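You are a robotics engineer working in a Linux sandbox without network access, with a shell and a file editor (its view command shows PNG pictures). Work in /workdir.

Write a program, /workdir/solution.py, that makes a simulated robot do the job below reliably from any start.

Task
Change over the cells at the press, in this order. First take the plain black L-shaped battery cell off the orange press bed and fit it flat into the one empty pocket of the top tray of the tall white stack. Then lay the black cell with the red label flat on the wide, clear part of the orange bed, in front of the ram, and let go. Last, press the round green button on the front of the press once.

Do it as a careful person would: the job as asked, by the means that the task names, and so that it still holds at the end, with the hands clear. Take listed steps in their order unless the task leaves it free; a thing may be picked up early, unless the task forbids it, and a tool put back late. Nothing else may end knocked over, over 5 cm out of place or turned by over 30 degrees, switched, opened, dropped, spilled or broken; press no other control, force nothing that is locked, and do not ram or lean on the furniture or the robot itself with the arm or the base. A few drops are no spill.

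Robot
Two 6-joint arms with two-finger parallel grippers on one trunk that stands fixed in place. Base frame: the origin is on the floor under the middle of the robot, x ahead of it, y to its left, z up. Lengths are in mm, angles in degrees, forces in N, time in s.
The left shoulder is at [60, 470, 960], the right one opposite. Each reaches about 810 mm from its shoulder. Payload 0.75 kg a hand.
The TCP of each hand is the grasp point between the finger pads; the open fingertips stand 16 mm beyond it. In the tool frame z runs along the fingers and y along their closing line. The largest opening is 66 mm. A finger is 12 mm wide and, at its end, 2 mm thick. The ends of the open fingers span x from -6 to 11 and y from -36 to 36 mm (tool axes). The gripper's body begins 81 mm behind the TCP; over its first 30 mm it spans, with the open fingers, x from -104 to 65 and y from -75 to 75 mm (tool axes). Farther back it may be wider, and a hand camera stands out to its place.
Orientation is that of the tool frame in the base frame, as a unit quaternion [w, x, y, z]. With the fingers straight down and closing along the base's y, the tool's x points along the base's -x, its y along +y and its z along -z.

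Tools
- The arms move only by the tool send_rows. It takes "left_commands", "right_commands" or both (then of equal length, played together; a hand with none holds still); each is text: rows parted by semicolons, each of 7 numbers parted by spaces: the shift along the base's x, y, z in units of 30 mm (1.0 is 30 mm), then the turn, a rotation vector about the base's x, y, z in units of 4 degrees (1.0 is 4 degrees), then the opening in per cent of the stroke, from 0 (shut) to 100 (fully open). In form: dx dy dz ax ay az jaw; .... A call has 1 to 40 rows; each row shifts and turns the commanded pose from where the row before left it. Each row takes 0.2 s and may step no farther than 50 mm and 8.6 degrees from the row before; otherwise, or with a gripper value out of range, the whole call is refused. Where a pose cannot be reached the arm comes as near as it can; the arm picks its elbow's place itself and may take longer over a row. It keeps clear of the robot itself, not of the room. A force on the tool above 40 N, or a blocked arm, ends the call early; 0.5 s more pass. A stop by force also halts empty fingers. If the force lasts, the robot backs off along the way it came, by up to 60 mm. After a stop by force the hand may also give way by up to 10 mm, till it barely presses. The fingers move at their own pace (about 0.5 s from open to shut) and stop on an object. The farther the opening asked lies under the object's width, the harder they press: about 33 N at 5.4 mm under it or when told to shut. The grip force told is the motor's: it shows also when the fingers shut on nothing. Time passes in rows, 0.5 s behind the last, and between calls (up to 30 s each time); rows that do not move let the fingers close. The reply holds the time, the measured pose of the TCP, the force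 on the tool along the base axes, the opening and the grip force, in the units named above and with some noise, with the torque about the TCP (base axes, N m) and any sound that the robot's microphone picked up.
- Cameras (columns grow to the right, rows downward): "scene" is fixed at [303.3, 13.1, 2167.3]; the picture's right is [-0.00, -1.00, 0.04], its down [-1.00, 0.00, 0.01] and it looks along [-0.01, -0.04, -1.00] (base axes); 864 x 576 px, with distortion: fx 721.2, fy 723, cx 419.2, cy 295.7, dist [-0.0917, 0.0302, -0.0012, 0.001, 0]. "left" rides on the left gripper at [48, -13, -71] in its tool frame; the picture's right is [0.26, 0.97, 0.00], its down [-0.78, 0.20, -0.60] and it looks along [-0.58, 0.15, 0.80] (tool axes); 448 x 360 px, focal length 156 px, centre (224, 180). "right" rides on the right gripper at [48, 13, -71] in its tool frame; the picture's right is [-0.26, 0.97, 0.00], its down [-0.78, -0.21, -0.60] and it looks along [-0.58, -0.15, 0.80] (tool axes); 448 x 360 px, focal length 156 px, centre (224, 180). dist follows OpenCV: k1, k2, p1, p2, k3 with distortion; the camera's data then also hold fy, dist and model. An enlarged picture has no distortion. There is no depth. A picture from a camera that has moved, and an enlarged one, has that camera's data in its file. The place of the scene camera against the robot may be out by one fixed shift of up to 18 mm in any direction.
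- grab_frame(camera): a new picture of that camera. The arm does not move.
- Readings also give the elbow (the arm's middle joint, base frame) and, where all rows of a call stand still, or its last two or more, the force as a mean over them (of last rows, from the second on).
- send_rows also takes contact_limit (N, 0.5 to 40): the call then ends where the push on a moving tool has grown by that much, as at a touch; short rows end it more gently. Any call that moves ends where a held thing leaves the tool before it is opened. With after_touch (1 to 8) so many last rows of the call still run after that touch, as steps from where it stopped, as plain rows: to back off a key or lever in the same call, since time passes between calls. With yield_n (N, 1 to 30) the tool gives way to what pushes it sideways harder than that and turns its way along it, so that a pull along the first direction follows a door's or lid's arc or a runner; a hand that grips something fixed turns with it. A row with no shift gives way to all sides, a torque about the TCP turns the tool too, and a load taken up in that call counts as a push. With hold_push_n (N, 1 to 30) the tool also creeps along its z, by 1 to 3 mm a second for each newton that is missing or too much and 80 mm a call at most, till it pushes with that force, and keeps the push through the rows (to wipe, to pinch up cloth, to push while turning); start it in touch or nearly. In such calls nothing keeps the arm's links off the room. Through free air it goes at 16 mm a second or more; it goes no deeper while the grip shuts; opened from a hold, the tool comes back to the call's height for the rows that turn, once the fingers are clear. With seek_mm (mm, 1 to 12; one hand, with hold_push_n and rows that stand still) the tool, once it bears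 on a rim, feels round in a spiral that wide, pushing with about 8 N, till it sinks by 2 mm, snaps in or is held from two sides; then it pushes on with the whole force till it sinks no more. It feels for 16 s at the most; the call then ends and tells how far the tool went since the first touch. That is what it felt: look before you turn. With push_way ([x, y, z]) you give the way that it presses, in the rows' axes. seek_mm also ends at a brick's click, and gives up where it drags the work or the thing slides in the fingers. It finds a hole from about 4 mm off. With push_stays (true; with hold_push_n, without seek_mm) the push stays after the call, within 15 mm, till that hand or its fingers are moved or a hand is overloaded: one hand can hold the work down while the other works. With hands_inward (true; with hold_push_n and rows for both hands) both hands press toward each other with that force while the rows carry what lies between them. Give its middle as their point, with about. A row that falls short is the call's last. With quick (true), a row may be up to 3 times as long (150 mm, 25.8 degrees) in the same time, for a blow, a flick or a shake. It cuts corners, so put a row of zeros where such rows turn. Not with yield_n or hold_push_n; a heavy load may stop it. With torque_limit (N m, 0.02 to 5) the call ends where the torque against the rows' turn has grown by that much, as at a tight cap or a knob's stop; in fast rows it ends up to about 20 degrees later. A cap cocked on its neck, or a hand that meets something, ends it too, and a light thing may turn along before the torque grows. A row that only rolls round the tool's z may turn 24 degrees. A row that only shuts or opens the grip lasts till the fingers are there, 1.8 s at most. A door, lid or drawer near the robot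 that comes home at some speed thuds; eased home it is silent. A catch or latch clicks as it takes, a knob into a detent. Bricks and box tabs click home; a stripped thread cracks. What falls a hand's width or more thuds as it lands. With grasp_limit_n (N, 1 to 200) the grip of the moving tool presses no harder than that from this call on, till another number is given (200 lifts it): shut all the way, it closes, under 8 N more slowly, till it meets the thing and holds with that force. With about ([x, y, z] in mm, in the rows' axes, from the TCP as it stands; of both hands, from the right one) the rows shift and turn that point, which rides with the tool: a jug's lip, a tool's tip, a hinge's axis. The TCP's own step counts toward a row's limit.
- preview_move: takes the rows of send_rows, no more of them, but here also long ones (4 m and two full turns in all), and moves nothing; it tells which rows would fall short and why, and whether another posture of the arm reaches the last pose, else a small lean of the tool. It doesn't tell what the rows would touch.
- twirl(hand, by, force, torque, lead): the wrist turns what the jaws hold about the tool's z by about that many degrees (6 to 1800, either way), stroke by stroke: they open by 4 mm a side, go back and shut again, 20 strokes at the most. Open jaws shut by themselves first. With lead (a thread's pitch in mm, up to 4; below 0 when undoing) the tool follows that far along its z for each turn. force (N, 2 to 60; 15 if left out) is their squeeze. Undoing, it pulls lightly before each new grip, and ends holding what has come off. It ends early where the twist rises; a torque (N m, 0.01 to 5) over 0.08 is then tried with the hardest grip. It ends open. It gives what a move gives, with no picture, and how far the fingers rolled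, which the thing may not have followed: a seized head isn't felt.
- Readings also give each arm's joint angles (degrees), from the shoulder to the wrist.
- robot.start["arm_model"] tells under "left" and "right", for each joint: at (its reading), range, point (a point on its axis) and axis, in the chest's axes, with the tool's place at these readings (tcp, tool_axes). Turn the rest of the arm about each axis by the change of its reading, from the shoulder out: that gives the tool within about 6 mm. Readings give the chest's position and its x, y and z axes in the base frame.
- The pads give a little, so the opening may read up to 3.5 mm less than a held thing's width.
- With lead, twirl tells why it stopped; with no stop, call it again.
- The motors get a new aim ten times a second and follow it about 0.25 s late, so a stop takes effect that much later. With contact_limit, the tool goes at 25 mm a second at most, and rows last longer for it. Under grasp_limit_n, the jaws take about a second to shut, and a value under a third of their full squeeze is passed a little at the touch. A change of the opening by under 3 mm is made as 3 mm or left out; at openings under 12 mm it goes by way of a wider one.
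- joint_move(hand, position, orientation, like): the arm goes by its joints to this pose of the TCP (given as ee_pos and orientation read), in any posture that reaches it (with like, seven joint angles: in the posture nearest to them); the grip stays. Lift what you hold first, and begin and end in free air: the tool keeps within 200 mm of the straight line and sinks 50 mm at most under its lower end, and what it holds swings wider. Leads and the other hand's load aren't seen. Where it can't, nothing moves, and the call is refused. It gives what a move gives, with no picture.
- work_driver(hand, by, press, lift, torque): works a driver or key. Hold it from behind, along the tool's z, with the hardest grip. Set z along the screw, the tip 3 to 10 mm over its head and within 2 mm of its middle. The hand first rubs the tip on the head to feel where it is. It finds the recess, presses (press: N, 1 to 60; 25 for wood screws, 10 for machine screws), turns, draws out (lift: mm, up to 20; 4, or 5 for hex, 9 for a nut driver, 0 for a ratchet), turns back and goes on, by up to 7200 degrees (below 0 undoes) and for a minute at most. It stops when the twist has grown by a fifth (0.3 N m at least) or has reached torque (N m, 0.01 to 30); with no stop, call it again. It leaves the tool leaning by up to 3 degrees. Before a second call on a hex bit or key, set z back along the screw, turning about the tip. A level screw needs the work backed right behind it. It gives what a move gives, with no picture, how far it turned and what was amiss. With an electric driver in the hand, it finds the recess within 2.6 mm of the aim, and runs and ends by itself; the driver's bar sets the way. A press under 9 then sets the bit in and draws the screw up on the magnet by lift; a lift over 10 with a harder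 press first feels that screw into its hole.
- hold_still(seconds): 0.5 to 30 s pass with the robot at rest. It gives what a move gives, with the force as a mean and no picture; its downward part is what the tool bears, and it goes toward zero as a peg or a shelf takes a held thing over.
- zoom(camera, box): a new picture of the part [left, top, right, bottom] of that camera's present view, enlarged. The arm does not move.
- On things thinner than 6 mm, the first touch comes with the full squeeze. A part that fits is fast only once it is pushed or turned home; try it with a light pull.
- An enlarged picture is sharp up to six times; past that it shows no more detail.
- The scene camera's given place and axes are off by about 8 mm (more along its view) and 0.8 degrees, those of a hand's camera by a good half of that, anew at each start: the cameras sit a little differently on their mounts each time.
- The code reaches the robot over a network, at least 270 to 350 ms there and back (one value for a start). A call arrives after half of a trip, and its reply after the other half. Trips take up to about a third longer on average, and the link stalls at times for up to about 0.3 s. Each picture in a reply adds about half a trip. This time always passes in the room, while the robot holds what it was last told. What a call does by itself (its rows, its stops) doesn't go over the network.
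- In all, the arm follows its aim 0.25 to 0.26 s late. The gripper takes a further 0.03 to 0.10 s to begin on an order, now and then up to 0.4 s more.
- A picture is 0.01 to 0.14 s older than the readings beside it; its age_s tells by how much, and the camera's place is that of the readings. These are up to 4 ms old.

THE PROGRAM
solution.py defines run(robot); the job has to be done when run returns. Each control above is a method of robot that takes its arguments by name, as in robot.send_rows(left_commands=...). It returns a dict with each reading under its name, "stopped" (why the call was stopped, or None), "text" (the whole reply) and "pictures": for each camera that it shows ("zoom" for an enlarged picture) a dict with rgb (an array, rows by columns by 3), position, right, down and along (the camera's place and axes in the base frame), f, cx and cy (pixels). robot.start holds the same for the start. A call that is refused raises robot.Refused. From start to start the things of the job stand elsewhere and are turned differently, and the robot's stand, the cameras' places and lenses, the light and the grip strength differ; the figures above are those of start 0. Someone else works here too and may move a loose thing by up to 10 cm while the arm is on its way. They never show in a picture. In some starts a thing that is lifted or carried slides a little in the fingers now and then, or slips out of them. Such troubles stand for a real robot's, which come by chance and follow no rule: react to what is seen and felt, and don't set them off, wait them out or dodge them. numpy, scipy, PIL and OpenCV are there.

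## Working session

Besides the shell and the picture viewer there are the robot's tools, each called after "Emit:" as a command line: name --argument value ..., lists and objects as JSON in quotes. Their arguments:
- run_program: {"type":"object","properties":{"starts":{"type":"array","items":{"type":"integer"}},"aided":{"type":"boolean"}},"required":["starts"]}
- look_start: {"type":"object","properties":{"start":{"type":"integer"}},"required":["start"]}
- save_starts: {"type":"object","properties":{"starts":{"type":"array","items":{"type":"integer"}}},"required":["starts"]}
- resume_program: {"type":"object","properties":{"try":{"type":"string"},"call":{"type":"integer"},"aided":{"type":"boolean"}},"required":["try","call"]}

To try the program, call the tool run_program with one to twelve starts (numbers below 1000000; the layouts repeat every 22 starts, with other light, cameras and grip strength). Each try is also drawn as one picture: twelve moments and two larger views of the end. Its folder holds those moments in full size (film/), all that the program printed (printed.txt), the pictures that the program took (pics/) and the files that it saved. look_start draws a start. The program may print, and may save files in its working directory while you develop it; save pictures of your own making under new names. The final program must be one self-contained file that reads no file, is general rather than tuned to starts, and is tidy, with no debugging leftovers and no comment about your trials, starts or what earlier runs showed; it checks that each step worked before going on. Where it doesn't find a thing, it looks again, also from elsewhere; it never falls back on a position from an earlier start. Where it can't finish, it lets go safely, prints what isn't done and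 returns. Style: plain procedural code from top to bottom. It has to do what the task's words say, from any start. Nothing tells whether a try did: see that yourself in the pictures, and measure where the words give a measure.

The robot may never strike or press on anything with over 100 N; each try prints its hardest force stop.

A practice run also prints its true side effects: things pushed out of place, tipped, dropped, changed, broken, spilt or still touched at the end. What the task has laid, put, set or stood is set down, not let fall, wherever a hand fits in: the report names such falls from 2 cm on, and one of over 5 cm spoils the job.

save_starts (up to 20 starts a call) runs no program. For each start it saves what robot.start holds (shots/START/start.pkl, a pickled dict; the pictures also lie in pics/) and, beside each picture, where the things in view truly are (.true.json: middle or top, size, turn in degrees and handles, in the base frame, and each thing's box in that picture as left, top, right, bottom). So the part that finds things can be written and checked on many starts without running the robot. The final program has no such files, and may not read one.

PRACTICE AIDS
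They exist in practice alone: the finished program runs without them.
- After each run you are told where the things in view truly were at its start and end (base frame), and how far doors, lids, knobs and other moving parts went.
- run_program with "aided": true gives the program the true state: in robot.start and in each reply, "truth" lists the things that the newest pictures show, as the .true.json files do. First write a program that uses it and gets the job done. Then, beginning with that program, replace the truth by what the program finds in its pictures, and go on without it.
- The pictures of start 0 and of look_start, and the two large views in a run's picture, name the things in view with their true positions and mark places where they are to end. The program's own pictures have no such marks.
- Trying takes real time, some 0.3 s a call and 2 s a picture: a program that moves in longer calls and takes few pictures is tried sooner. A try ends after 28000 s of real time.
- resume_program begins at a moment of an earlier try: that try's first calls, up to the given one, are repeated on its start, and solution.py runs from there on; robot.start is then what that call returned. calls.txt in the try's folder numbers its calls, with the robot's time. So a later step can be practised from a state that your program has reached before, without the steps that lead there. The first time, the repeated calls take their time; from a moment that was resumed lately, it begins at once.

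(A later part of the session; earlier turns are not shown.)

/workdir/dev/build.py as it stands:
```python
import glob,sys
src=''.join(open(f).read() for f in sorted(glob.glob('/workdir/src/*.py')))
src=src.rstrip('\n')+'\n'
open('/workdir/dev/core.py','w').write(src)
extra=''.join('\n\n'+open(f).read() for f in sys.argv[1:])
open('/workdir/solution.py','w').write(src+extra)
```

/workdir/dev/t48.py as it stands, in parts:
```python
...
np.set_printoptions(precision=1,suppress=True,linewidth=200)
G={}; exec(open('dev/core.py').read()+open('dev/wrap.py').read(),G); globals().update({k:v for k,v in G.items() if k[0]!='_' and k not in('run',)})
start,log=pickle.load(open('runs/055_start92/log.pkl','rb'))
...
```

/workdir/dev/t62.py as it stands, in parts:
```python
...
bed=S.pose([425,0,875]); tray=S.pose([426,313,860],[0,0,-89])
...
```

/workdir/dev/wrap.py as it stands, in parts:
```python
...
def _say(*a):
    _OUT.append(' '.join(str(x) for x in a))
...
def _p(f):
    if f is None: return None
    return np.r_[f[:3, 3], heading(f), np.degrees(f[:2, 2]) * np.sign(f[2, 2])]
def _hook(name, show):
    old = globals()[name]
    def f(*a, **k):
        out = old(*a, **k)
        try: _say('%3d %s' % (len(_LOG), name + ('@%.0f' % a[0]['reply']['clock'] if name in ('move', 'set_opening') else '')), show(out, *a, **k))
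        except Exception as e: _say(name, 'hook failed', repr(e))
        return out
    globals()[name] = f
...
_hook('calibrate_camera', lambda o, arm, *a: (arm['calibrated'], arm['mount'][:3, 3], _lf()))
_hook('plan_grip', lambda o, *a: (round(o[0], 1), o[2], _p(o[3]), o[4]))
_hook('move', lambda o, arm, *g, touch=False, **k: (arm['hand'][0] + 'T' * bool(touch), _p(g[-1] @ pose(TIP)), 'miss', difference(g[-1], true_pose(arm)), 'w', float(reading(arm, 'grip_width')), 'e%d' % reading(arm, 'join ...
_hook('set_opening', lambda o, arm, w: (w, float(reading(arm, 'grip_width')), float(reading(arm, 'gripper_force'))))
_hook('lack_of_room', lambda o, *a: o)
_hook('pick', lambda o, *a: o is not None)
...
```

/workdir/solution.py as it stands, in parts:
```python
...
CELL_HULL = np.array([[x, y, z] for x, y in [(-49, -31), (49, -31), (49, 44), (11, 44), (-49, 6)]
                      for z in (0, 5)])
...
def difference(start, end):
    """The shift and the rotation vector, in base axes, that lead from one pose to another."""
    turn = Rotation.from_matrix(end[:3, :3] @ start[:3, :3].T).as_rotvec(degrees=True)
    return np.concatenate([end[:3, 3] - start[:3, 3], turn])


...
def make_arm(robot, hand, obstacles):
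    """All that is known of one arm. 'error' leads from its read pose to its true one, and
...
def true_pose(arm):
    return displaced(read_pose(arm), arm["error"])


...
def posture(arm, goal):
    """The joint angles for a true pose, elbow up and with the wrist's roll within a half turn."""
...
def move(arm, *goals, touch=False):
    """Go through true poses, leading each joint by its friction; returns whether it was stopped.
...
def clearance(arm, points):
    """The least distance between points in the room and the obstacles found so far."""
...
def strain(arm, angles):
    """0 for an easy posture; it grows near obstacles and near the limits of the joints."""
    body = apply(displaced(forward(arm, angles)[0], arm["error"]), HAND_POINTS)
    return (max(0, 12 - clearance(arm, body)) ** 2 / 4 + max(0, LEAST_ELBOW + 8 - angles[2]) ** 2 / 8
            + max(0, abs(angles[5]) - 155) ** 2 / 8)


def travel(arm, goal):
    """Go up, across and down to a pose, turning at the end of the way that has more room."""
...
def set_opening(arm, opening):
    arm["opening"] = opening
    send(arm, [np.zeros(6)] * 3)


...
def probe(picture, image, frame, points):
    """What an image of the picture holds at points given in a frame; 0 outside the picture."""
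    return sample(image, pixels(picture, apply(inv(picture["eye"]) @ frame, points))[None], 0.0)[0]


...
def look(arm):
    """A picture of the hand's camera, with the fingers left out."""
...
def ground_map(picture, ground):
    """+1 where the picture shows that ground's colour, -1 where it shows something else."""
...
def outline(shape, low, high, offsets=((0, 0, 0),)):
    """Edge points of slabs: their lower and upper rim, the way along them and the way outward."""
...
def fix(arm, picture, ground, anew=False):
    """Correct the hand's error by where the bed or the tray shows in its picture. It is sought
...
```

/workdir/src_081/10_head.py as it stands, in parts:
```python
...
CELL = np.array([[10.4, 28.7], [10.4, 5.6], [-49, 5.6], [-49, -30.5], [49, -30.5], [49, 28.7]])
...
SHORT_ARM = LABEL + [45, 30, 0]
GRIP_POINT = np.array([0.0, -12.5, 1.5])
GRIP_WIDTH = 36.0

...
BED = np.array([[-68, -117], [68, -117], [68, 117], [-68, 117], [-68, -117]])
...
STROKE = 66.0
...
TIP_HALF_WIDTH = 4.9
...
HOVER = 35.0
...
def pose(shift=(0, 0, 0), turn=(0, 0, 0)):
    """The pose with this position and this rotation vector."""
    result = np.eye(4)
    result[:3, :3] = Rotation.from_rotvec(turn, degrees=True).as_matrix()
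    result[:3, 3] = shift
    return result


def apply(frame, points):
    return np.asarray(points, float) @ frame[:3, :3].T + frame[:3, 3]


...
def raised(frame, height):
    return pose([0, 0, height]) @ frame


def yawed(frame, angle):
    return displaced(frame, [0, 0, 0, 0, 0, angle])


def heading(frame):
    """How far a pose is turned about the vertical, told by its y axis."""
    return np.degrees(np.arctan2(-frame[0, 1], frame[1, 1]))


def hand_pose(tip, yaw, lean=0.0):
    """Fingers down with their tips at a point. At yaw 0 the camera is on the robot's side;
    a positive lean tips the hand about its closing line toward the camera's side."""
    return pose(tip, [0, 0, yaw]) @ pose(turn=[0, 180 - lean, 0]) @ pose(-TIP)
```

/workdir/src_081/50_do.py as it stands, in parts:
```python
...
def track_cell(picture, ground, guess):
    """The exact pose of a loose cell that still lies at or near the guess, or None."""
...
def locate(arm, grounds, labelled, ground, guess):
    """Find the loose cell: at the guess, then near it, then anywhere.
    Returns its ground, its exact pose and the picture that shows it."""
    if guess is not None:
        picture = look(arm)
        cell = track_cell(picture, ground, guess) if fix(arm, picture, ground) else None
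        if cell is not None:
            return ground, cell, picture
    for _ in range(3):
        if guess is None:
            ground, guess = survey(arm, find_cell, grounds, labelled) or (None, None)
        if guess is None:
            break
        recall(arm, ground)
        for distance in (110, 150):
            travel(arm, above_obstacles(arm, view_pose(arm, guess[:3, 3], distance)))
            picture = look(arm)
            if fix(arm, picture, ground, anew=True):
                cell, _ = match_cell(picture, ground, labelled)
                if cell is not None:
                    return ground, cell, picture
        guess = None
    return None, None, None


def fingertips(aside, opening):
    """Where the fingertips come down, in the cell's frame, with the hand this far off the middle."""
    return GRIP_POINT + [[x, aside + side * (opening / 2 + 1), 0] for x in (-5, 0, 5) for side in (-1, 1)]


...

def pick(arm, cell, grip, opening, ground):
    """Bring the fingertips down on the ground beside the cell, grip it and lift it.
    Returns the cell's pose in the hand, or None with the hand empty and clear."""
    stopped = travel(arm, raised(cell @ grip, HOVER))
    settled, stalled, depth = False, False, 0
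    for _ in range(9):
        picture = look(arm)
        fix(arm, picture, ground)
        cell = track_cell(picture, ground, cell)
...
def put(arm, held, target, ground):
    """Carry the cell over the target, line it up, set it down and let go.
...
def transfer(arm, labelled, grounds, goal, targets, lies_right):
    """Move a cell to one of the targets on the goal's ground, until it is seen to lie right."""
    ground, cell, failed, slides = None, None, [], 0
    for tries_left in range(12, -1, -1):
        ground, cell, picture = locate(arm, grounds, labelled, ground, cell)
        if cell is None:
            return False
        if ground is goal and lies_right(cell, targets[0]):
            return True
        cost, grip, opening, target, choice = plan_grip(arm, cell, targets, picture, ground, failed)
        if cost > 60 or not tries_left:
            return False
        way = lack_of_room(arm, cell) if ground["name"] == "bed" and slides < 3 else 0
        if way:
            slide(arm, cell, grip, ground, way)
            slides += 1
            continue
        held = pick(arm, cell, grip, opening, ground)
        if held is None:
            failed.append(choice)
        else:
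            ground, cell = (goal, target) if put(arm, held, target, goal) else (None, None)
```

```bash
cd /workdir; python3 - <<'EOF'
import re
p='src/10_head.py'; s=open(p).read()
s=s.replace('''GRIP_POINT = np.array([0.0, -12.5, 1.5])
''','''FACE_POINTS = np.array([[-31, -12.5, 4], [0, -12.5, 4], [31, -12.5, 4], [30, 11, 4]])
GRIP_POINT = np.array([0.0, -12.5, 1.5])
''')
open(p,'w').write(s)
p='src/50_do.py'; s=open(p).read()
a=s.index('def fingertips('); b=s.index('def pick(')
new='''def strain_at(arm, cell, grip):
    """The arm's strain with the hand just over a pose that is given in the cell's frame."""
    return strain(arm, posture(arm, raised(cell, 10) @ grip))


def list_grips(arm, cell, targets, ground):
    """The ways to hold the cell across its long arm, with the hand's pose and the fingertips in
    the cell's frame. The cost is low where the hand has reach and room at both ends."""
    for flip in (0, 180):
        for lean in (0, 8, -8, 15, -15, 22, 28, -22):
            lift = TIP_HALF_WIDTH * abs(np.sin(np.radians(lean)))
            centred = hand_pose(GRIP_POINT + [0, 0, lift], flip, lean)
            arrival, target = min((strain_at(arm, place, centred) + rank, rank)
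                                  for rank, place in enumerate(targets))
            for aside in (0, -4.5, 4.5, -9, 9):
                grip, opening = pose([0, aside, 0]) @ centred, min(STROKE, GRIP_WIDTH + 12 + 2 * abs(aside))
                tips = GRIP_POINT + [[x, aside + side * (opening / 2 + 1), 0]
                                     for x in (-5, 0, 5) for side in (-1, 1)]
                obstructed = ground["name"] == "bed" and clearance(arm, apply(raised(cell, 8), tips)) < 2
                cost = (strain_at(arm, cell, grip) + arrival + 20 * obstructed
                        + ((lean - 5) / 15) ** 2 + abs(aside) / 9)
                yield {"cost": cost, "grip": grip, "opening": opening, "tips": tips,
                       "target": targets[target], "choice": (flip, lean, aside)}


def plan_grip(arm, cell, targets, picture, ground, failed):
    """The best grip whose fingertips come down on free ground and that has not failed before."""
    free, plans = ground_map(picture, ground["name"]), list(list_grips(arm, cell, targets, ground))
    for plan in plans:
        blocked = np.mean(probe(picture, free, cell, plan["tips"]) < -0.5)
        plan["cost"] += 20 * blocked + 6 * failed.count(plan["choice"])
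    return min(plans, key=lambda plan: plan["cost"])


def way_to_room(arm, cell, targets, bed):
    """The least shift along the bed after which a cramped cell can be gripped; None if it needs none."""
    def has_room(place, limit):
        return any(plan["cost"] < limit for plan in list_grips(arm, place, targets, bed))

    if has_room(cell, 12):
        return None
    for length in (15, 30, 45, 60):
        for angle in (180, 135, -135, 90, -90):
            way = length * yawed(bed["pose"], angle)[:3, 0]
            middle = apply(inv(bed["pose"]), cell[:3, 3] + way)
            if (abs(middle[:2]) < BED.max(0) - 12).all() and has_room(pose(way) @ cell, 6):
                return way
    return None


def follow_cell(arm, cell, grip, ground):
    """Where the cell lies now; None if it is gone or was moved to where this grip has less room."""
    picture = look(arm)
    fix(arm, picture, ground)
    seen = track_cell(picture, ground, cell)
    if seen is None or strain_at(arm, seen, grip) > strain_at(arm, cell, grip) + 8:
        return None
    return seen


def slide(arm, cell, bed, way):
    """Press the shut fingertips on the leading part of a cell's face and draw it along the bed."""
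    tip = max(apply(cell, FACE_POINTS), key=lambda point: point @ way)
    grip = min((inv(cell) @ hand_pose(tip, heading(bed["pose"]) + yaw, lean)
                for lean in (15, 28, 40) for yaw in (0, -25, 25)),
               key=lambda grip: strain_at(arm, cell, grip))
    stopped = travel(arm, raised(cell @ grip, HOVER))
    cell = follow_cell(arm, cell, grip, bed)
    if not stopped and cell is not None:
        arm["opening"] = 0
        for part, height in ((0, 10), (0, -4), (1 + 6 / norm(way), -4)):
            if move(arm, raised(pose(part * way) @ cell @ grip, height), touch=height < 0):
                break
        move(arm, raised(true_pose(arm), HOVER))
        set_opening(arm, STROKE)


'''
s=s[:a]+new+s[b:]
s=s.replace('''        picture = look(arm)
        fix(arm, picture, ground)
        cell = track_cell(picture, ground, cell)
        if stopped or cell is None:
            break
        along,''','''        cell = follow_cell(arm, cell, grip, ground)
        if stopped or cell is None:
            break
        along,''')
a=s.index('        cost, grip, opening, target, choice = plan_grip(arm, cell, targets, picture, ground, failed)')
b=s.index('if put(arm, held, target, goal) else (None, None)')+len('if put(arm, held, target, goal) else (None, None)')
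s=s[:a]+'''        way = way_to_room(arm, cell, targets, ground) if ground["name"] == "bed" and slides < 3 else None
        plan = plan_grip(arm, cell, targets, picture, ground, failed)
        if not tries_left or (way is None and plan["cost"] > 60):
            return False
        if way is not None:
            slide(arm, cell, ground, way)
            cell, slides = pose(way) @ cell, slides + 1
            continue
        held = pick(arm, cell, plan["grip"], plan["opening"], ground)
        if held is None:
            failed.append(plan["choice"])
        else:
            ground, cell = (goal, plan["target"]) if put(arm, held, plan["target"], goal) else (None, None)'''+s[b:]
open(p,'w').write(s)
p='dev/wrap.py'; s=open(p).read()
s=s.replace("_hook('plan_grip', lambda o, *a: (round(o[0], 1), o[2], _p(o[3]), o[4]))","_hook('plan_grip', lambda o, *a: (round(o['cost'], 1), o['opening'], _p(o['target']), o['choice']))")
s=s.replace("_hook('lack_of_room', lambda o, *a: o)","_hook('way_to_room', lambda o, *a: o)\n_hook('follow_cell', lambda o, *a: _p(o))")
open(p,'w').write(s)
EOF
python3 dev/build.py; cp solution.py dev/new.py; cp dev/final_081.py solution.py; diff dev/final_081.py dev/new.py | grep -c '^[<>]'; awk 'length>110' dev/new.py
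cat > dev/t64.py <<'EOF'
import sys; sys.argv=[sys.argv[0],'/workdir/dev/new.py']; sys.path.insert(0,'/workdir/dev')
from t62 import *
from t63 import L
from multiprocessing import Pool
import time
arm=S.make_arm(R,'left',obst); B={'name':'bed','pose':bed}
def ev(c):
    t=time.time(); way=S.way_to_room(arm,c,[pocket],B); t=time.time()-t
    cost=S.plan_grip(arm,c,[pocket],None,B,[])['cost']
    if way is None: return c[0,3],c[1,3],S.heading(c),cost,0,0,0,0,0,t
    tip=max(S.apply(c,S.FACE_POINTS),key=lambda p:p@way)
    st,lean,yaw=min((S.strain_at(arm,c,S.inv(c)@S.hand_pose(tip,yaw,lean)),lean,yaw) for lean in(15,28,40) for yaw in (0,-25,25))
    return c[0,3],c[1,3],S.heading(c),cost,way[0],way[1],st,lean,yaw,t
def job(seed):
    rng=np.random.default_rng(seed)
    while True:
        c=S.pose([rng.uniform(375,485),rng.uniform(-100,105),875],[0,0,rng.uniform(-180,180)])
        pts=S.apply(c,S.outline(np.vstack([S.CELL,S.CELL[:1]]),8,8)[0])
        if S.clearance(arm,pts)>0.5: break
    return ev(c)
if __name__=='__main__':
    np.set_printoptions(suppress=True,linewidth=150,precision=1)
    print('layouts',np.array([ev(S.pose([x,y,875],[0,0,a]))[3] for x,y,a in L]))
    r=np.array(Pool(2).map(job,range(300)))
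    sl=np.abs(r[:,4:6]).sum(1)>0
    print('slide',sl.mean(),'no way',((r[:,3]>=12)&~sl).mean(),'worst slide strain',np.sort(r[sl,6])[-8:],'time',r[:,9].max())
    print(r[(r[:,3]>=12)&~sl]); print(r[sl][:25])
EOF
time python3 dev/t64.py
```

```text
124
layouts [1.3 0.8 0.2 0.1 0.4 1.  0.  0.  1.5 2.  0.1 0.  0.8 0.1 1.2 0.4 0.1 1.3 0.  0.1 0.8 0.8]
slide 0.16333333333333333 no way 0.0 worst slide strain [0.  0.  0.  0.  0.  0.  0.  2.4] time 2.2899703979492188
[]
[[ 443.8   83.9   99.2  204.9  -30.     0.     0.    28.   -25.     0.7]
 [ 438.3   54.4  117.8   65.1  -15.     0.     0.    28.   -25.     0.2]
 [ 440.2   60.5  132.3   16.   -15.     0.     0.    28.   -25.     0.2]
 [ 448.3   56.7   57.3  114.9  -30.     0.     0.    28.   -25.     0.8]
 [ 443.4   50.2  130.    40.9  -15.     0.     0.    28.   -25.     0.2]
 [ 458.7   61.1 -133.9   13.3  -15.     0.     0.    28.   -25.     0.1]
 [ 442.7   17.7    7.    21.3  -10.6   10.6    0.    28.   -25.     0.4]
 [ 438.5  -82.3  -16.1   66.6    0.    45.     2.4   40.   -25.     2.3]
 [ 466.5   78.5 -101.4  117.1  -30.     0.     0.    28.   -25.     0.7]
 [ 442.    53.3  101.1  166.2  -30.     0.     0.    28.   -25.     0.8]
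 [ 428.3   73.9   62.5   19.7  -15.     0.     0.    28.   -25.     0.1]
 [ 449.6   61.2   74.1  138.3  -45.     0.     0.    28.   -25.     1.4]
 [ 450.3   91.3   90.5  252.9  -45.     0.     0.    28.   -25.     1. ]
 [ 445.2   59.    88.3  174.6  -45.     0.     0.    28.   -25.     1.4]
 [ 455.5   84.5   89.7  271.6  -45.     0.     0.    28.   -25.     1.1]
 [ 427.6   80.5  105.5   31.3  -15.     0.     0.    15.     0.     0.1]
 [ 443.5   77.8   90.7  175.5  -45.     0.     0.    28.   -25.     1.2]
 [ 438.3   57.8   83.2  143.   -30.     0.     0.    28.   -25.     0.8]
 [ 430.3  -96.1  173.5   87.4    0.    30.     0.    28.   -25.     1.3]
 [ 430.7   15.8    4.3   21.3  -10.6   10.6    0.    15.   -25.     0.3]
 [ 467.2   41.9 -102.2  137.5  -45.     0.     0.    28.   -25.     1.4]
 [ 434.8   72.5   90.   137.2  -30.     0.     0.    28.   -25.     0.7]
 [ 454.8   68.6  107.6  272.9  -45.     0.     0.    28.   -25.     1.4]
 [ 472.    34.4  -99.2  124.5  -45.     0.     0.    28.   -25.     1.6]
 [ 444.3   90.1  -96.5   27.3  -15.     0.     0.    28.   -25.     0.1]]
real	0m40.499s
user	1m14.781s
sys	0m0.092s
```

```bash
cd /workdir; python3 - <<'EOF'
p='src/50_do.py'; s=open(p).read()
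a=s.index('def way_to_room('); b=s.index('def follow_cell(')
s=s[:a]+'''def has_room(arm, cell, targets, bed, limit):
    return any(plan["cost"] < limit for plan in list_grips(arm, cell, targets, bed))


def way_to_room(arm, cell, targets, bed):
    """The least free shift along the bed after which a cramped cell can be gripped, or None."""
    if has_room(arm, cell, targets, bed, 12):
        return None
    for length in (15, 30, 45, 60):
        for angle in (180, 135, -135, 90, -90):
            way = length * yawed(bed["pose"], angle)[:3, 0]
            place = pose(way) @ cell
            supported = (abs(apply(inv(bed["pose"]), place[:3, 3])[:2]) < BED.max(0) - 12).all()
            free = clearance(arm, apply(place, outline(CELL, 8, 8)[0])) > -3
            if supported and free and has_room(arm, place, targets, bed, 6):
                return way
    return None


'''+s[b:]
open(p,'w').write(s)
EOF
python3 dev/build.py; cp solution.py dev/new.py; cp dev/final_081.py solution.py; sed -i 's/print(r\[sl\]\[:25\])/print(r[sl][r[sl,1]<20])/' dev/t64.py; python3 dev/t64.py
cat > dev/x21.py <<'EOF'
_old_transfer, _old_slide = transfer, slide
def slide(arm, cell, bed, way):
    _say('%3d SLIDE' % len(_LOG), way, _p(inv(bed['pose']) @ cell))
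    _old_slide(arm, cell, bed, way)
def _push(arm, cell, bed, way):
    # test only: push by the trailing part so that the hand keeps clear of the press
    global FACE_POINTS
    keep = FACE_POINTS; FACE_POINTS = np.array([[6, -8, 4.]])
    _old_slide(arm, cell, bed, way); FACE_POINTS = keep
def transfer(arm, labelled, grounds, goal, targets, lies_right):
    if labelled: return False
    bed = grounds[0]
    rng = np.random.default_rng(int(bed['pose'][1, 3] * 1000) % 1000)
    near = lambda c, t: norm(difference(c, t)[[0, 1]]) < 8 and abs(difference(c, t)[5]) < 8
    for k in range(4):
        yaw = rng.choice([-115, -90, 60, 90, 110, 0, 180]) + rng.uniform(-4, 4)
        bar = abs(np.sin(np.radians(yaw))) < 0.3
        target = bed['pose'] @ pose([-14, 34 if bar else rng.uniform(45, 70), 0], [0, 0, yaw])
        if not _old_transfer(arm, False, grounds, bed, [target], near): print('lay failed'); return False
        ground, cell, picture = locate(arm, grounds, False, bed, target)
        pts = apply(inv(bed['pose']) @ cell, CELL_HULL)
        way = np.array([0, -(pts[:, 1].min() + 19) + 6, 0]) if bar else np.array([min(70 - pts[:, 0].max(), rng.uniform(35, 60)) - 6, 0, 0])
        _push(arm, cell, bed, bed['pose'][:3, :3] @ way)
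        ground, cell, picture = locate(arm, grounds, False, bed, pose(way) @ cell)
        print(_p(inv(bed['pose']) @ cell)[[0, 1, 3]], 'cost %.0f' % plan_grip(arm, cell, targets, picture, ground, [])['cost'], end='; ')
    ok = _old_transfer(arm, labelled, grounds, goal, targets, lies_right)
    print('final', ok, 'slides', sum('SLIDE' in l for l in _OUT), 'stops', sum('STOP' in l for l in _OUT))
    return False
EOF
python3 dev/build.py dev/wrap.py dev/x21.py
```

```text
layouts [1.3 0.8 0.2 0.1 0.4 1.  0.  0.  1.5 2.  0.1 0.  0.8 0.1 1.2 0.4 0.1 1.3 0.  0.1 0.8 0.8]
slide 0.15333333333333332 no way 0.01 worst slide strain [0. 0. 0. 0. 0. 0. 0. 0.] time 1.591966152191162
[[438.5 -82.3 -16.1  66.6   0.    0.    0.    0.    0.    1.5]
 [430.3 -96.1 173.5  87.4   0.    0.    0.    0.    0.    0.9]
 [413.8 -98.1  -8.5  66.3   0.    0.    0.    0.    0.    0.9]]
[[442.7  17.7   7.   21.3 -10.6  10.6   0.   28.  -25.    0.4]
 [430.7  15.8   4.3  21.3 -10.6  10.6   0.   15.  -25.    0.4]
 [394.7  18.7  -8.6  20.1 -15.    0.    0.   15.  -25.    0.1]
 [389.3  15.8   9.   20.  -10.6  10.6   0.   15.  -25.    0.2]]
```

Emit:
run_program --starts '[2,5,9,11]' --aided true

```text
start 2: the program ran to its end; ended at 90 s after 27 calls; force stops 0; side effects: none; picture: runs/090_start2/film.png
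truly, at the start (base frame, mm): battery cell middle [411.0, 37.0, 877.0], turned 0.0 degrees; top tray middle right pocket top [429.0, 251.0, 860.0], turned -89.0 degrees; red-flagged battery cell middle [390.0, -290.0, 762.0], turned -90.0 degrees; orange press bed top [425.0, 48.0, 875.0], turned -90.0 degrees; green press button middle [368.0, -60.0, 836.0], slid to -0.0 (shut 0.0, open 3.0); cell tabs middle [442.0, 74.0, 878.0], turned to 18.0 degrees (shut 0.0, open 20.0); press power switch middle [348.0, -70.0, 789.0], turned to 22.0 degrees (shut -22.0, open 22.0); press ram middle [529.0, 0.0, 931.0], slid to 0.0 (shut 0.0, open 10.0); cell tabs middle [368.0, 219.0, 863.0], turned to 12.7 degrees (shut 0.0, open 20.0); battery cell middle [330.0, 249.0, 862.0], turned -89.0 degrees; cell tabs middle [427.0, -321.0, 762.0], turned to -0.0 degrees (shut 0.0, open 20.0); cell tabs middle [364.0, 343.0, 863.0], turned to 17.4 degrees (shut 0.0, open 20.0); cell tray middle [426.0, 313.0, 861.0], turned -89.0 degrees; cell tray middle [426.0, 313.0, 852.0], turned -89.0 degrees; battery cell middle [327.0, 372.0, 862.0], turned -89.0 degrees; battery cell middle [528.0, 253.0, 862.0], turned -89.0 degrees
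truly, at the end (base frame, mm): battery cell middle [415.0, 13.0, 877.0], turned 0.0 degrees; top tray middle right pocket top [429.0, 251.0, 860.0], turned -89.0 degrees; red-flagged battery cell middle [390.0, -290.0, 762.0], turned -90.0 degrees; orange press bed top [425.0, 48.0, 875.0], turned -90.0 degrees; battery cell middle [327.0, 372.0, 862.0], turned -89.0 degrees; battery cell middle [426.0, 375.0, 862.0], turned -88.0 degrees; cell tabs middle [364.0, 343.0, 863.0], turned to 17.4 degrees (shut 0.0, open 20.0); cell tabs middle [463.0, 345.0, 863.0], turned to 17.4 degrees (shut 0.0, open 20.0); cell tray middle [426.0, 313.0, 861.0], turned -89.0 degrees; battery cell middle [525.0, 377.0, 862.0], turned -89.0 degrees; cell tray middle [426.0, 313.0, 852.0], turned -89.0 degrees; cell tray middle [426.0, 313.0, 842.0], turned -89.0 degrees; cell tray middle [426.0, 313.0, 833.0], turned -89.0 degrees; digital caliper middle [393.0, -390.0, 763.0], turned -167.0 degrees; cell tray middle [426.0, 313.0, 823.0], turned -89.0 degrees; caliper power key middle [460.0, -401.0, 775.0], slid to -0.0 (shut 0.0, open 1.0)
truly, parts that move: green press button slides from 0 (shut) to 3 (open) mm: -0 at the start, -0 to -0 on the way, -0 at the end; cell tabs turns from 0 (shut) to 20 (open) degrees: 18 at the start, 18 to 18 on the way, 18 at the end; press power switch turns from -22 (shut) to 22 (open) degrees: 22 at the start, 22 to 22 on the way, 22 at the end; press ram slides from 0 (shut) to 10 (open) mm: 0 at the start, 0 to 0 on the way, 0 at the end; cell tabs turns from 0 (shut) to 20 (open) degrees: 12.7 at the start, 12.7 to 12.7 on the way, 12.7 at the end; cell tabs turns from 0 (shut) to 20 (open) degrees: -0 at the start, -0 to -0 on the way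, -0 at the end; cell tabs turns from 0 (shut) to 20 (open) degrees: 17.4 at the start, 17.4 to 17.4 on the way, 17.4 at the end; cell tabs turns from 0 (shut) to 20 (open) degrees: 17.4 at the start, 17.4 to 17.4 on the way, 17.4 at the end
[-9.8 12.   0.8] cost 22; lay failed
Not done: all three steps, as the plain cell could not be brought into its pocket.

start 5: the program ran to its end; ended at 150 s after 56 calls; force stops 0; side effects: none; picture: runs/090_start5/film.png
truly, at the start (base frame, mm): battery cell middle [431.0, 56.0, 877.0], turned -85.0 degrees; top tray middle right pocket top [429.0, 251.0, 860.0], turned -89.0 degrees; red-flagged battery cell middle [391.0, -263.0, 762.0], turned -179.0 degrees; orange press bed top [425.0, 48.0, 875.0], turned -90.0 degrees; green press button middle [368.0, -60.0, 836.0], slid to -0.0 (shut 0.0, open 3.0); battery cell middle [330.0, 249.0, 862.0], turned -89.0 degrees; cell tabs middle [368.0, 219.0, 863.0], turned to 12.7 degrees (shut 0.0, open 20.0); cell tabs middle [471.0, 29.0, 878.0], turned to 18.0 degrees (shut 0.0, open 20.0); press power switch middle [348.0, -70.0, 789.0], turned to 22.0 degrees (shut -22.0, open 22.0); cell tabs middle [364.0, 343.0, 863.0], turned to 17.4 degrees (shut 0.0, open 20.0); press ram middle [529.0, 0.0, 931.0], slid to 0.0 (shut 0.0, open 10.0); battery cell middle [327.0, 373.0, 862.0], turned -88.0 degrees; cell tray middle [426.0, 313.0, 861.0], turned -89.0 degrees; cell tray middle [426.0, 313.0, 852.0], turned -89.0 degrees; cell tray middle [426.0, 313.0, 842.0], turned -89.0 degrees; cell tray middle [426.0, 313.0, 833.0], turned -89.0 degrees
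truly, at the end (base frame, mm): battery cell middle [413.0, 16.0, 877.0], turned -2.0 degrees; top tray middle right pocket top [429.0, 251.0, 860.0], turned -89.0 degrees; red-flagged battery cell middle [391.0, -263.0, 762.0], turned -179.0 degrees; orange press bed top [425.0, 48.0, 875.0], turned -90.0 degrees; green press button middle [368.0, -60.0, 836.0], slid to -0.0 (shut 0.0, open 3.0); battery cell middle [327.0, 373.0, 862.0], turned -88.0 degrees; battery cell middle [425.0, 375.0, 862.0], turned -88.0 degrees; cell tabs middle [364.0, 343.0, 863.0], turned to 17.4 degrees (shut 0.0, open 20.0); cell tabs middle [463.0, 345.0, 863.0], turned to 17.4 degrees (shut 0.0, open 20.0); cell tray middle [426.0, 313.0, 861.0], turned -89.0 degrees; cell tray middle [426.0, 313.0, 852.0], turned -89.0 degrees; battery cell middle [524.0, 377.0, 862.0], turned -89.0 degrees; cell tray middle [426.0, 313.0, 842.0], turned -89.0 degrees; cell tray middle [426.0, 313.0, 833.0], turned -89.0 degrees; cell tray middle [426.0, 313.0, 823.0], turned -89.0 degrees; digital caliper middle [393.0, -389.0, 763.0], turned -167.0 degrees
truly, parts that move: green press button slides from 0 (shut) to 3 (open) mm: -0 at the start, -0 to -0 on the way, -0 at the end; cell tabs turns from 0 (shut) to 20 (open) degrees: 12.7 at the start, 12.7 to 12.7 on the way, 12.7 at the end; cell tabs turns from 0 (shut) to 20 (open) degrees: 18 at the start, 18 to 18 on the way, 18 at the end; press power switch turns from -22 (shut) to 22 (open) degrees: 22 at the start, 22 to 22 on the way, 22 at the end; cell tabs turns from 0 (shut) to 20 (open) degrees: 17.4 at the start, 17.4 to 17.4 on the way, 17.4 at the end; press ram slides from 0 (shut) to 10 (open) mm: 0 at the start, 0 to 0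 on the way, 0 at the end; cell tabs turns from 0 (shut) to 20 (open) degrees: 17.4 at the start, 17.4 to 17.4 on the way, 17.4 at the end; cell tabs turns from 0 (shut) to 20 (open) degrees: 16.5 at the start, 16.5 to 16.5 on the way, 16.5 at the end
[-11.1  15.9  -1.8] cost 21; lay failed
Not done: all three steps, as the plain cell could not be brought into its pocket.

start 9: the program ran to its end; ended at 154 s after 57 calls; force stops 0; side effects: none; picture: runs/090_start9/film.png
truly, at the start (base frame, mm): battery cell middle [447.0, 58.0, 877.0], turned -135.0 degrees; top tray middle right pocket top [429.0, 251.0, 860.0], turned -89.0 degrees; red-flagged battery cell middle [390.0, -290.0, 762.0], turned -90.0 degrees; orange press bed top [425.0, 48.0, 875.0], turned -90.0 degrees; green press button middle [368.0, -60.0, 836.0], slid to -0.0 (shut 0.0, open 3.0); cell tabs middle [368.0, 219.0, 863.0], turned to 12.7 degrees (shut 0.0, open 20.0); battery cell middle [330.0, 249.0, 862.0], turned -89.0 degrees; cell tabs middle [451.0, 10.0, 878.0], turned to 18.0 degrees (shut 0.0, open 20.0); cell tabs middle [364.0, 343.0, 863.0], turned to 17.4 degrees (shut 0.0, open 20.0); cell tray middle [426.0, 313.0, 861.0], turned -89.0 degrees; cell tray middle [426.0, 313.0, 852.0], turned -89.0 degrees; press ram middle [529.0, 0.0, 931.0], slid to 0.0 (shut 0.0, open 10.0); battery cell middle [327.0, 373.0, 862.0], turned -88.0 degrees; cell tray middle [426.0, 313.0, 842.0], turned -89.0 degrees; battery cell middle [527.0, 253.0, 862.0], turned -89.0 degrees; cell tray middle [426.0, 313.0, 833.0], turned -89.0 degrees
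truly, at the end (base frame, mm): battery cell middle [417.0, 16.0, 877.0], turned -2.0 degrees; top tray middle right pocket top [429.0, 251.0, 860.0], turned -89.0 degrees; red-flagged battery cell middle [390.0, -290.0, 762.0], turned -90.0 degrees; orange press bed top [425.0, 48.0, 875.0], turned -90.0 degrees; green press button middle [368.0, -60.0, 836.0], slid to -0.0 (shut 0.0, open 3.0); battery cell middle [425.0, 375.0, 862.0], turned -88.0 degrees; battery cell middle [327.0, 373.0, 862.0], turned -88.0 degrees; cell tabs middle [364.0, 343.0, 863.0], turned to 17.4 degrees (shut 0.0, open 20.0); cell tabs middle [463.0, 345.0, 863.0], turned to 17.4 degrees (shut 0.0, open 20.0); battery cell middle [524.0, 377.0, 862.0], turned -89.0 degrees; cell tray middle [426.0, 313.0, 861.0], turned -89.0 degrees; digital caliper middle [393.0, -389.0, 763.0], turned -167.0 degrees; cell tray middle [426.0, 313.0, 852.0], turned -89.0 degrees; cell tray middle [426.0, 313.0, 842.0], turned -89.0 degrees; cell tray middle [426.0, 313.0, 833.0], turned -89.0 degrees; caliper thumb wheel middle [439.0, -384.0, 766.0], turned to 38.2 degrees (shut 0.0, open 360.0)
truly, parts that move: green press button slides from 0 (shut) to 3 (open) mm: -0 at the start, -0 to -0 on the way, -0 at the end; cell tabs turns from 0 (shut) to 20 (open) degrees: 12.7 at the start, 12.7 to 12.7 on the way, 12.7 at the end; cell tabs turns from 0 (shut) to 20 (open) degrees: 18 at the start, 18 to 18 on the way, 18 at the end; cell tabs turns from 0 (shut) to 20 (open) degrees: 17.4 at the start, 17.4 to 17.4 on the way, 17.4 at the end; press ram slides from 0 (shut) to 10 (open) mm: 0 at the start, 0 to 0 on the way, 0 at the end; press power switch turns from -22 (shut) to 22 (open)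 degrees: 22 at the start, 22 to 22 on the way, 22 at the end; cell tabs turns from 0 (shut) to 20 (open) degrees: 17.4 at the start, 17.4 to 17.4 on the way, 17.4 at the end; cell tabs turns from 0 (shut) to 20 (open) degrees: 16.5 at the start, 16.5 to 16.5 on the way, 16.5 at the end
[-8.1 15.8 -1.4] cost 21; lay failed
Not done: all three steps, as the plain cell could not be brought into its pocket.

start 11: the program ran to its end; ended at 136 s after 48 calls; force stops 0; side effects: none; picture: runs/090_start11/film.png
truly, at the start (base frame, mm): battery cell middle [415.0, 53.0, 877.0], turned -115.0 degrees; red-flagged battery cell middle [390.0, -290.0, 762.0], turned -90.0 degrees; orange press bed top [425.0, 48.0, 875.0], turned -90.0 degrees; green press button middle [368.0, -60.0, 836.0], slid to -0.0 (shut 0.0, open 3.0); cell tabs middle [436.0, 9.0, 878.0], turned to 18.0 degrees (shut 0.0, open 20.0); cell tabs middle [368.0, 219.0, 863.0], turned to 12.7 degrees (shut 0.0, open 20.0); battery cell middle [330.0, 249.0, 862.0], turned -89.0 degrees; press ram middle [529.0, 0.0, 931.0], slid to 0.0 (shut 0.0, open 10.0); press power switch middle [348.0, -70.0, 789.0], turned to 22.0 degrees (shut -22.0, open 22.0); battery cell middle [528.0, 253.0, 862.0], turned -89.0 degrees; cell tray middle [426.0, 313.0, 861.0], turned -89.0 degrees; cell tray middle [426.0, 313.0, 852.0], turned -89.0 degrees; cell tabs middle [364.0, 343.0, 863.0], turned to 17.4 degrees (shut 0.0, open 20.0); cell tray middle [426.0, 313.0, 842.0], turned -89.0 degrees; cell tray middle [426.0, 313.0, 833.0], turned -89.0 degrees; cell tray middle [426.0, 313.0, 823.0], turned -89.0 degrees
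truly, at the end (base frame, mm): battery cell middle [415.0, 15.0, 877.0], turned -2.0 degrees; top tray middle right pocket top [429.0, 251.0, 860.0], turned -89.0 degrees; red-flagged battery cell middle [390.0, -290.0, 762.0], turned -90.0 degrees; orange press bed top [425.0, 48.0, 875.0], turned -90.0 degrees; green press button middle [368.0, -60.0, 836.0], slid to -0.0 (shut 0.0, open 3.0); battery cell middle [327.0, 372.0, 862.0], turned -89.0 degrees; battery cell middle [426.0, 375.0, 862.0], turned -88.0 degrees; cell tabs middle [364.0, 343.0, 863.0], turned to 17.4 degrees (shut 0.0, open 20.0); cell tabs middle [463.0, 345.0, 863.0], turned to 17.4 degrees (shut 0.0, open 20.0); cell tray middle [426.0, 313.0, 861.0], turned -89.0 degrees; battery cell middle [525.0, 377.0, 862.0], turned -89.0 degrees; cell tray middle [426.0, 313.0, 852.0], turned -89.0 degrees; cell tray middle [426.0, 313.0, 842.0], turned -89.0 degrees; cell tray middle [426.0, 313.0, 833.0], turned -89.0 degrees; cell tray middle [426.0, 313.0, 823.0], turned -89.0 degrees; cell tabs middle [562.0, 347.0, 863.0], turned to 17.4 degrees (shut 0.0, open 20.0)
truly, parts that move: green press button slides from 0 (shut) to 3 (open) mm: -0 at the start, -0 to -0 on the way, -0 at the end; cell tabs turns from 0 (shut) to 20 (open) degrees: 18 at the start, 18 to 18 on the way, 18 at the end; cell tabs turns from 0 (shut) to 20 (open) degrees: 12.7 at the start, 12.7 to 12.7 on the way, 12.7 at the end; press ram slides from 0 (shut) to 10 (open) mm: 0 at the start, 0 to 0 on the way, 0 at the end; press power switch turns from -22 (shut) to 22 (open) degrees: 22 at the start, 22 to 22 on the way, 22 at the end; cell tabs turns from 0 (shut) to 20 (open) degrees: 17.4 at the start,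 17.4 to 17.4 on the way, 17.4 at the end; cell tabs turns from 0 (shut) to 20 (open) degrees: 17.4 at the start, 17.4 to 17.4 on the way, 17.4 at the end; cell tabs turns from 0 (shut) to 20 (open) degrees: 17.4 at the start, 17.4 to 17.4 on the way, 17.4 at the end
[-9.  15.7 -1.6] cost 21; lay failed
Not done: all three steps, as the plain cell could not be brought into its pocket.
```

```bash
cd /workdir; for s in 2 11; do tail -16 runs/090_start$s/trace.txt | cut -c1-150; echo; done
```

```text
 23 measure_cell None 0.44/37
 23 measure_cell None 0.67/32
 23 match_cell tray None 0.0
 23 measure_cell [ 400.5 -294.9 759.8 -90. -1.4 -0.4] 1.00/100
 23 measure_cell None 0.59/59
 23 measure_cell None 0.59/59
 23 measure_cell None 0.27/23
 23 match_cell bench None 0.0
 25 move@79 l [407. 30.5 974.1 -51.7 -9.2 11.6] miss [-1.7 1. -9.1 1.8 0.9 -0.3] w 65.6 e60 F [ 4. -5. 6.]
 26 fix bed True [ 6. -8.7 3.1 -3.4 1.6 0.8] 0.94/210
 26 measure_cell [424.9 6.1 874.2 0.6 0.4 -2.3] 1.00/100
 26 match_cell bed [424.9 6.1 874.2 0.6 0.4 -2.3] 0.84
 26 way_to_room None
 26 plan_grip 90.9 66.0 [421. 39.4 875. 106.3 0. 0. ] 180 28 -9
 27 move@90 l [ 330. 540. 1060. -0. -0. -0.] miss [ 1.3 -0. 9.1 -2. -1. 0.6] w 65.6 e103 F [-8. -0. -6.]
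cpu 5.79212885

 45 measure_cell None 0.35/29
 45 measure_cell None 0.44/37
 45 match_cell tray None 0.0
 45 measure_cell [ 372.8 -271.7 752.5 -89.4 0.9 -0.4] 1.00/100
 45 measure_cell None 0.49/49
 45 measure_cell None 0.59/59
 45 measure_cell None 0.59/59
 45 match_cell bench None 0.0
 46 move@125 l [378.4 54.9 973.9 -52.5 -9. 11.8] miss [ -2.8 -0.3 -11.5 1.7 1.2 -0.4] w 66.0 e64 F [-2. 2. -1.]
 47 fix bed True [-22.9 14. 0.8 1.5 -0.8 -2.7] 0.94/202
 47 measure_cell [392.2 29.1 872.9 -1.7 -0. -1.3] 1.00/100
 47 match_cell bed [392.2 29.1 872.9 -1.7 -0. -1.3] 0.85
 47 way_to_room None
 47 plan_grip 96.2 66.0 [388. 60.4 875. 106.3 0. 0. ] 180 28 -9
 48 move@136 l [ 330. 540. 1060. -0. -0. -0.] miss [ 3.2 -0. 11.6 -1.5 -1.3 0.1] w 66.0 e96 F [-12. -2. -10.]
cpu 6.664143448
```

```bash
cd /workdir; python3 - <<'EOF'
p='dev/x21.py'; s=open(p).read()
s=s.replace("int(bed['pose'][1, 3] * 1000) % 1000","int(abs(arm['error'][0]) * 1e4) % 10000")
s=s.replace("pose([-14, 34 if bar","pose([-28 if yaw > 50 and not bar else -10, 34 if bar")
s=s.replace("rng.uniform(35, 60)","rng.uniform(45, 75)")
open(p,'w').write(s)
EOF
python3 dev/build.py dev/wrap.py dev/x21.py
```

```text
(no output)
```

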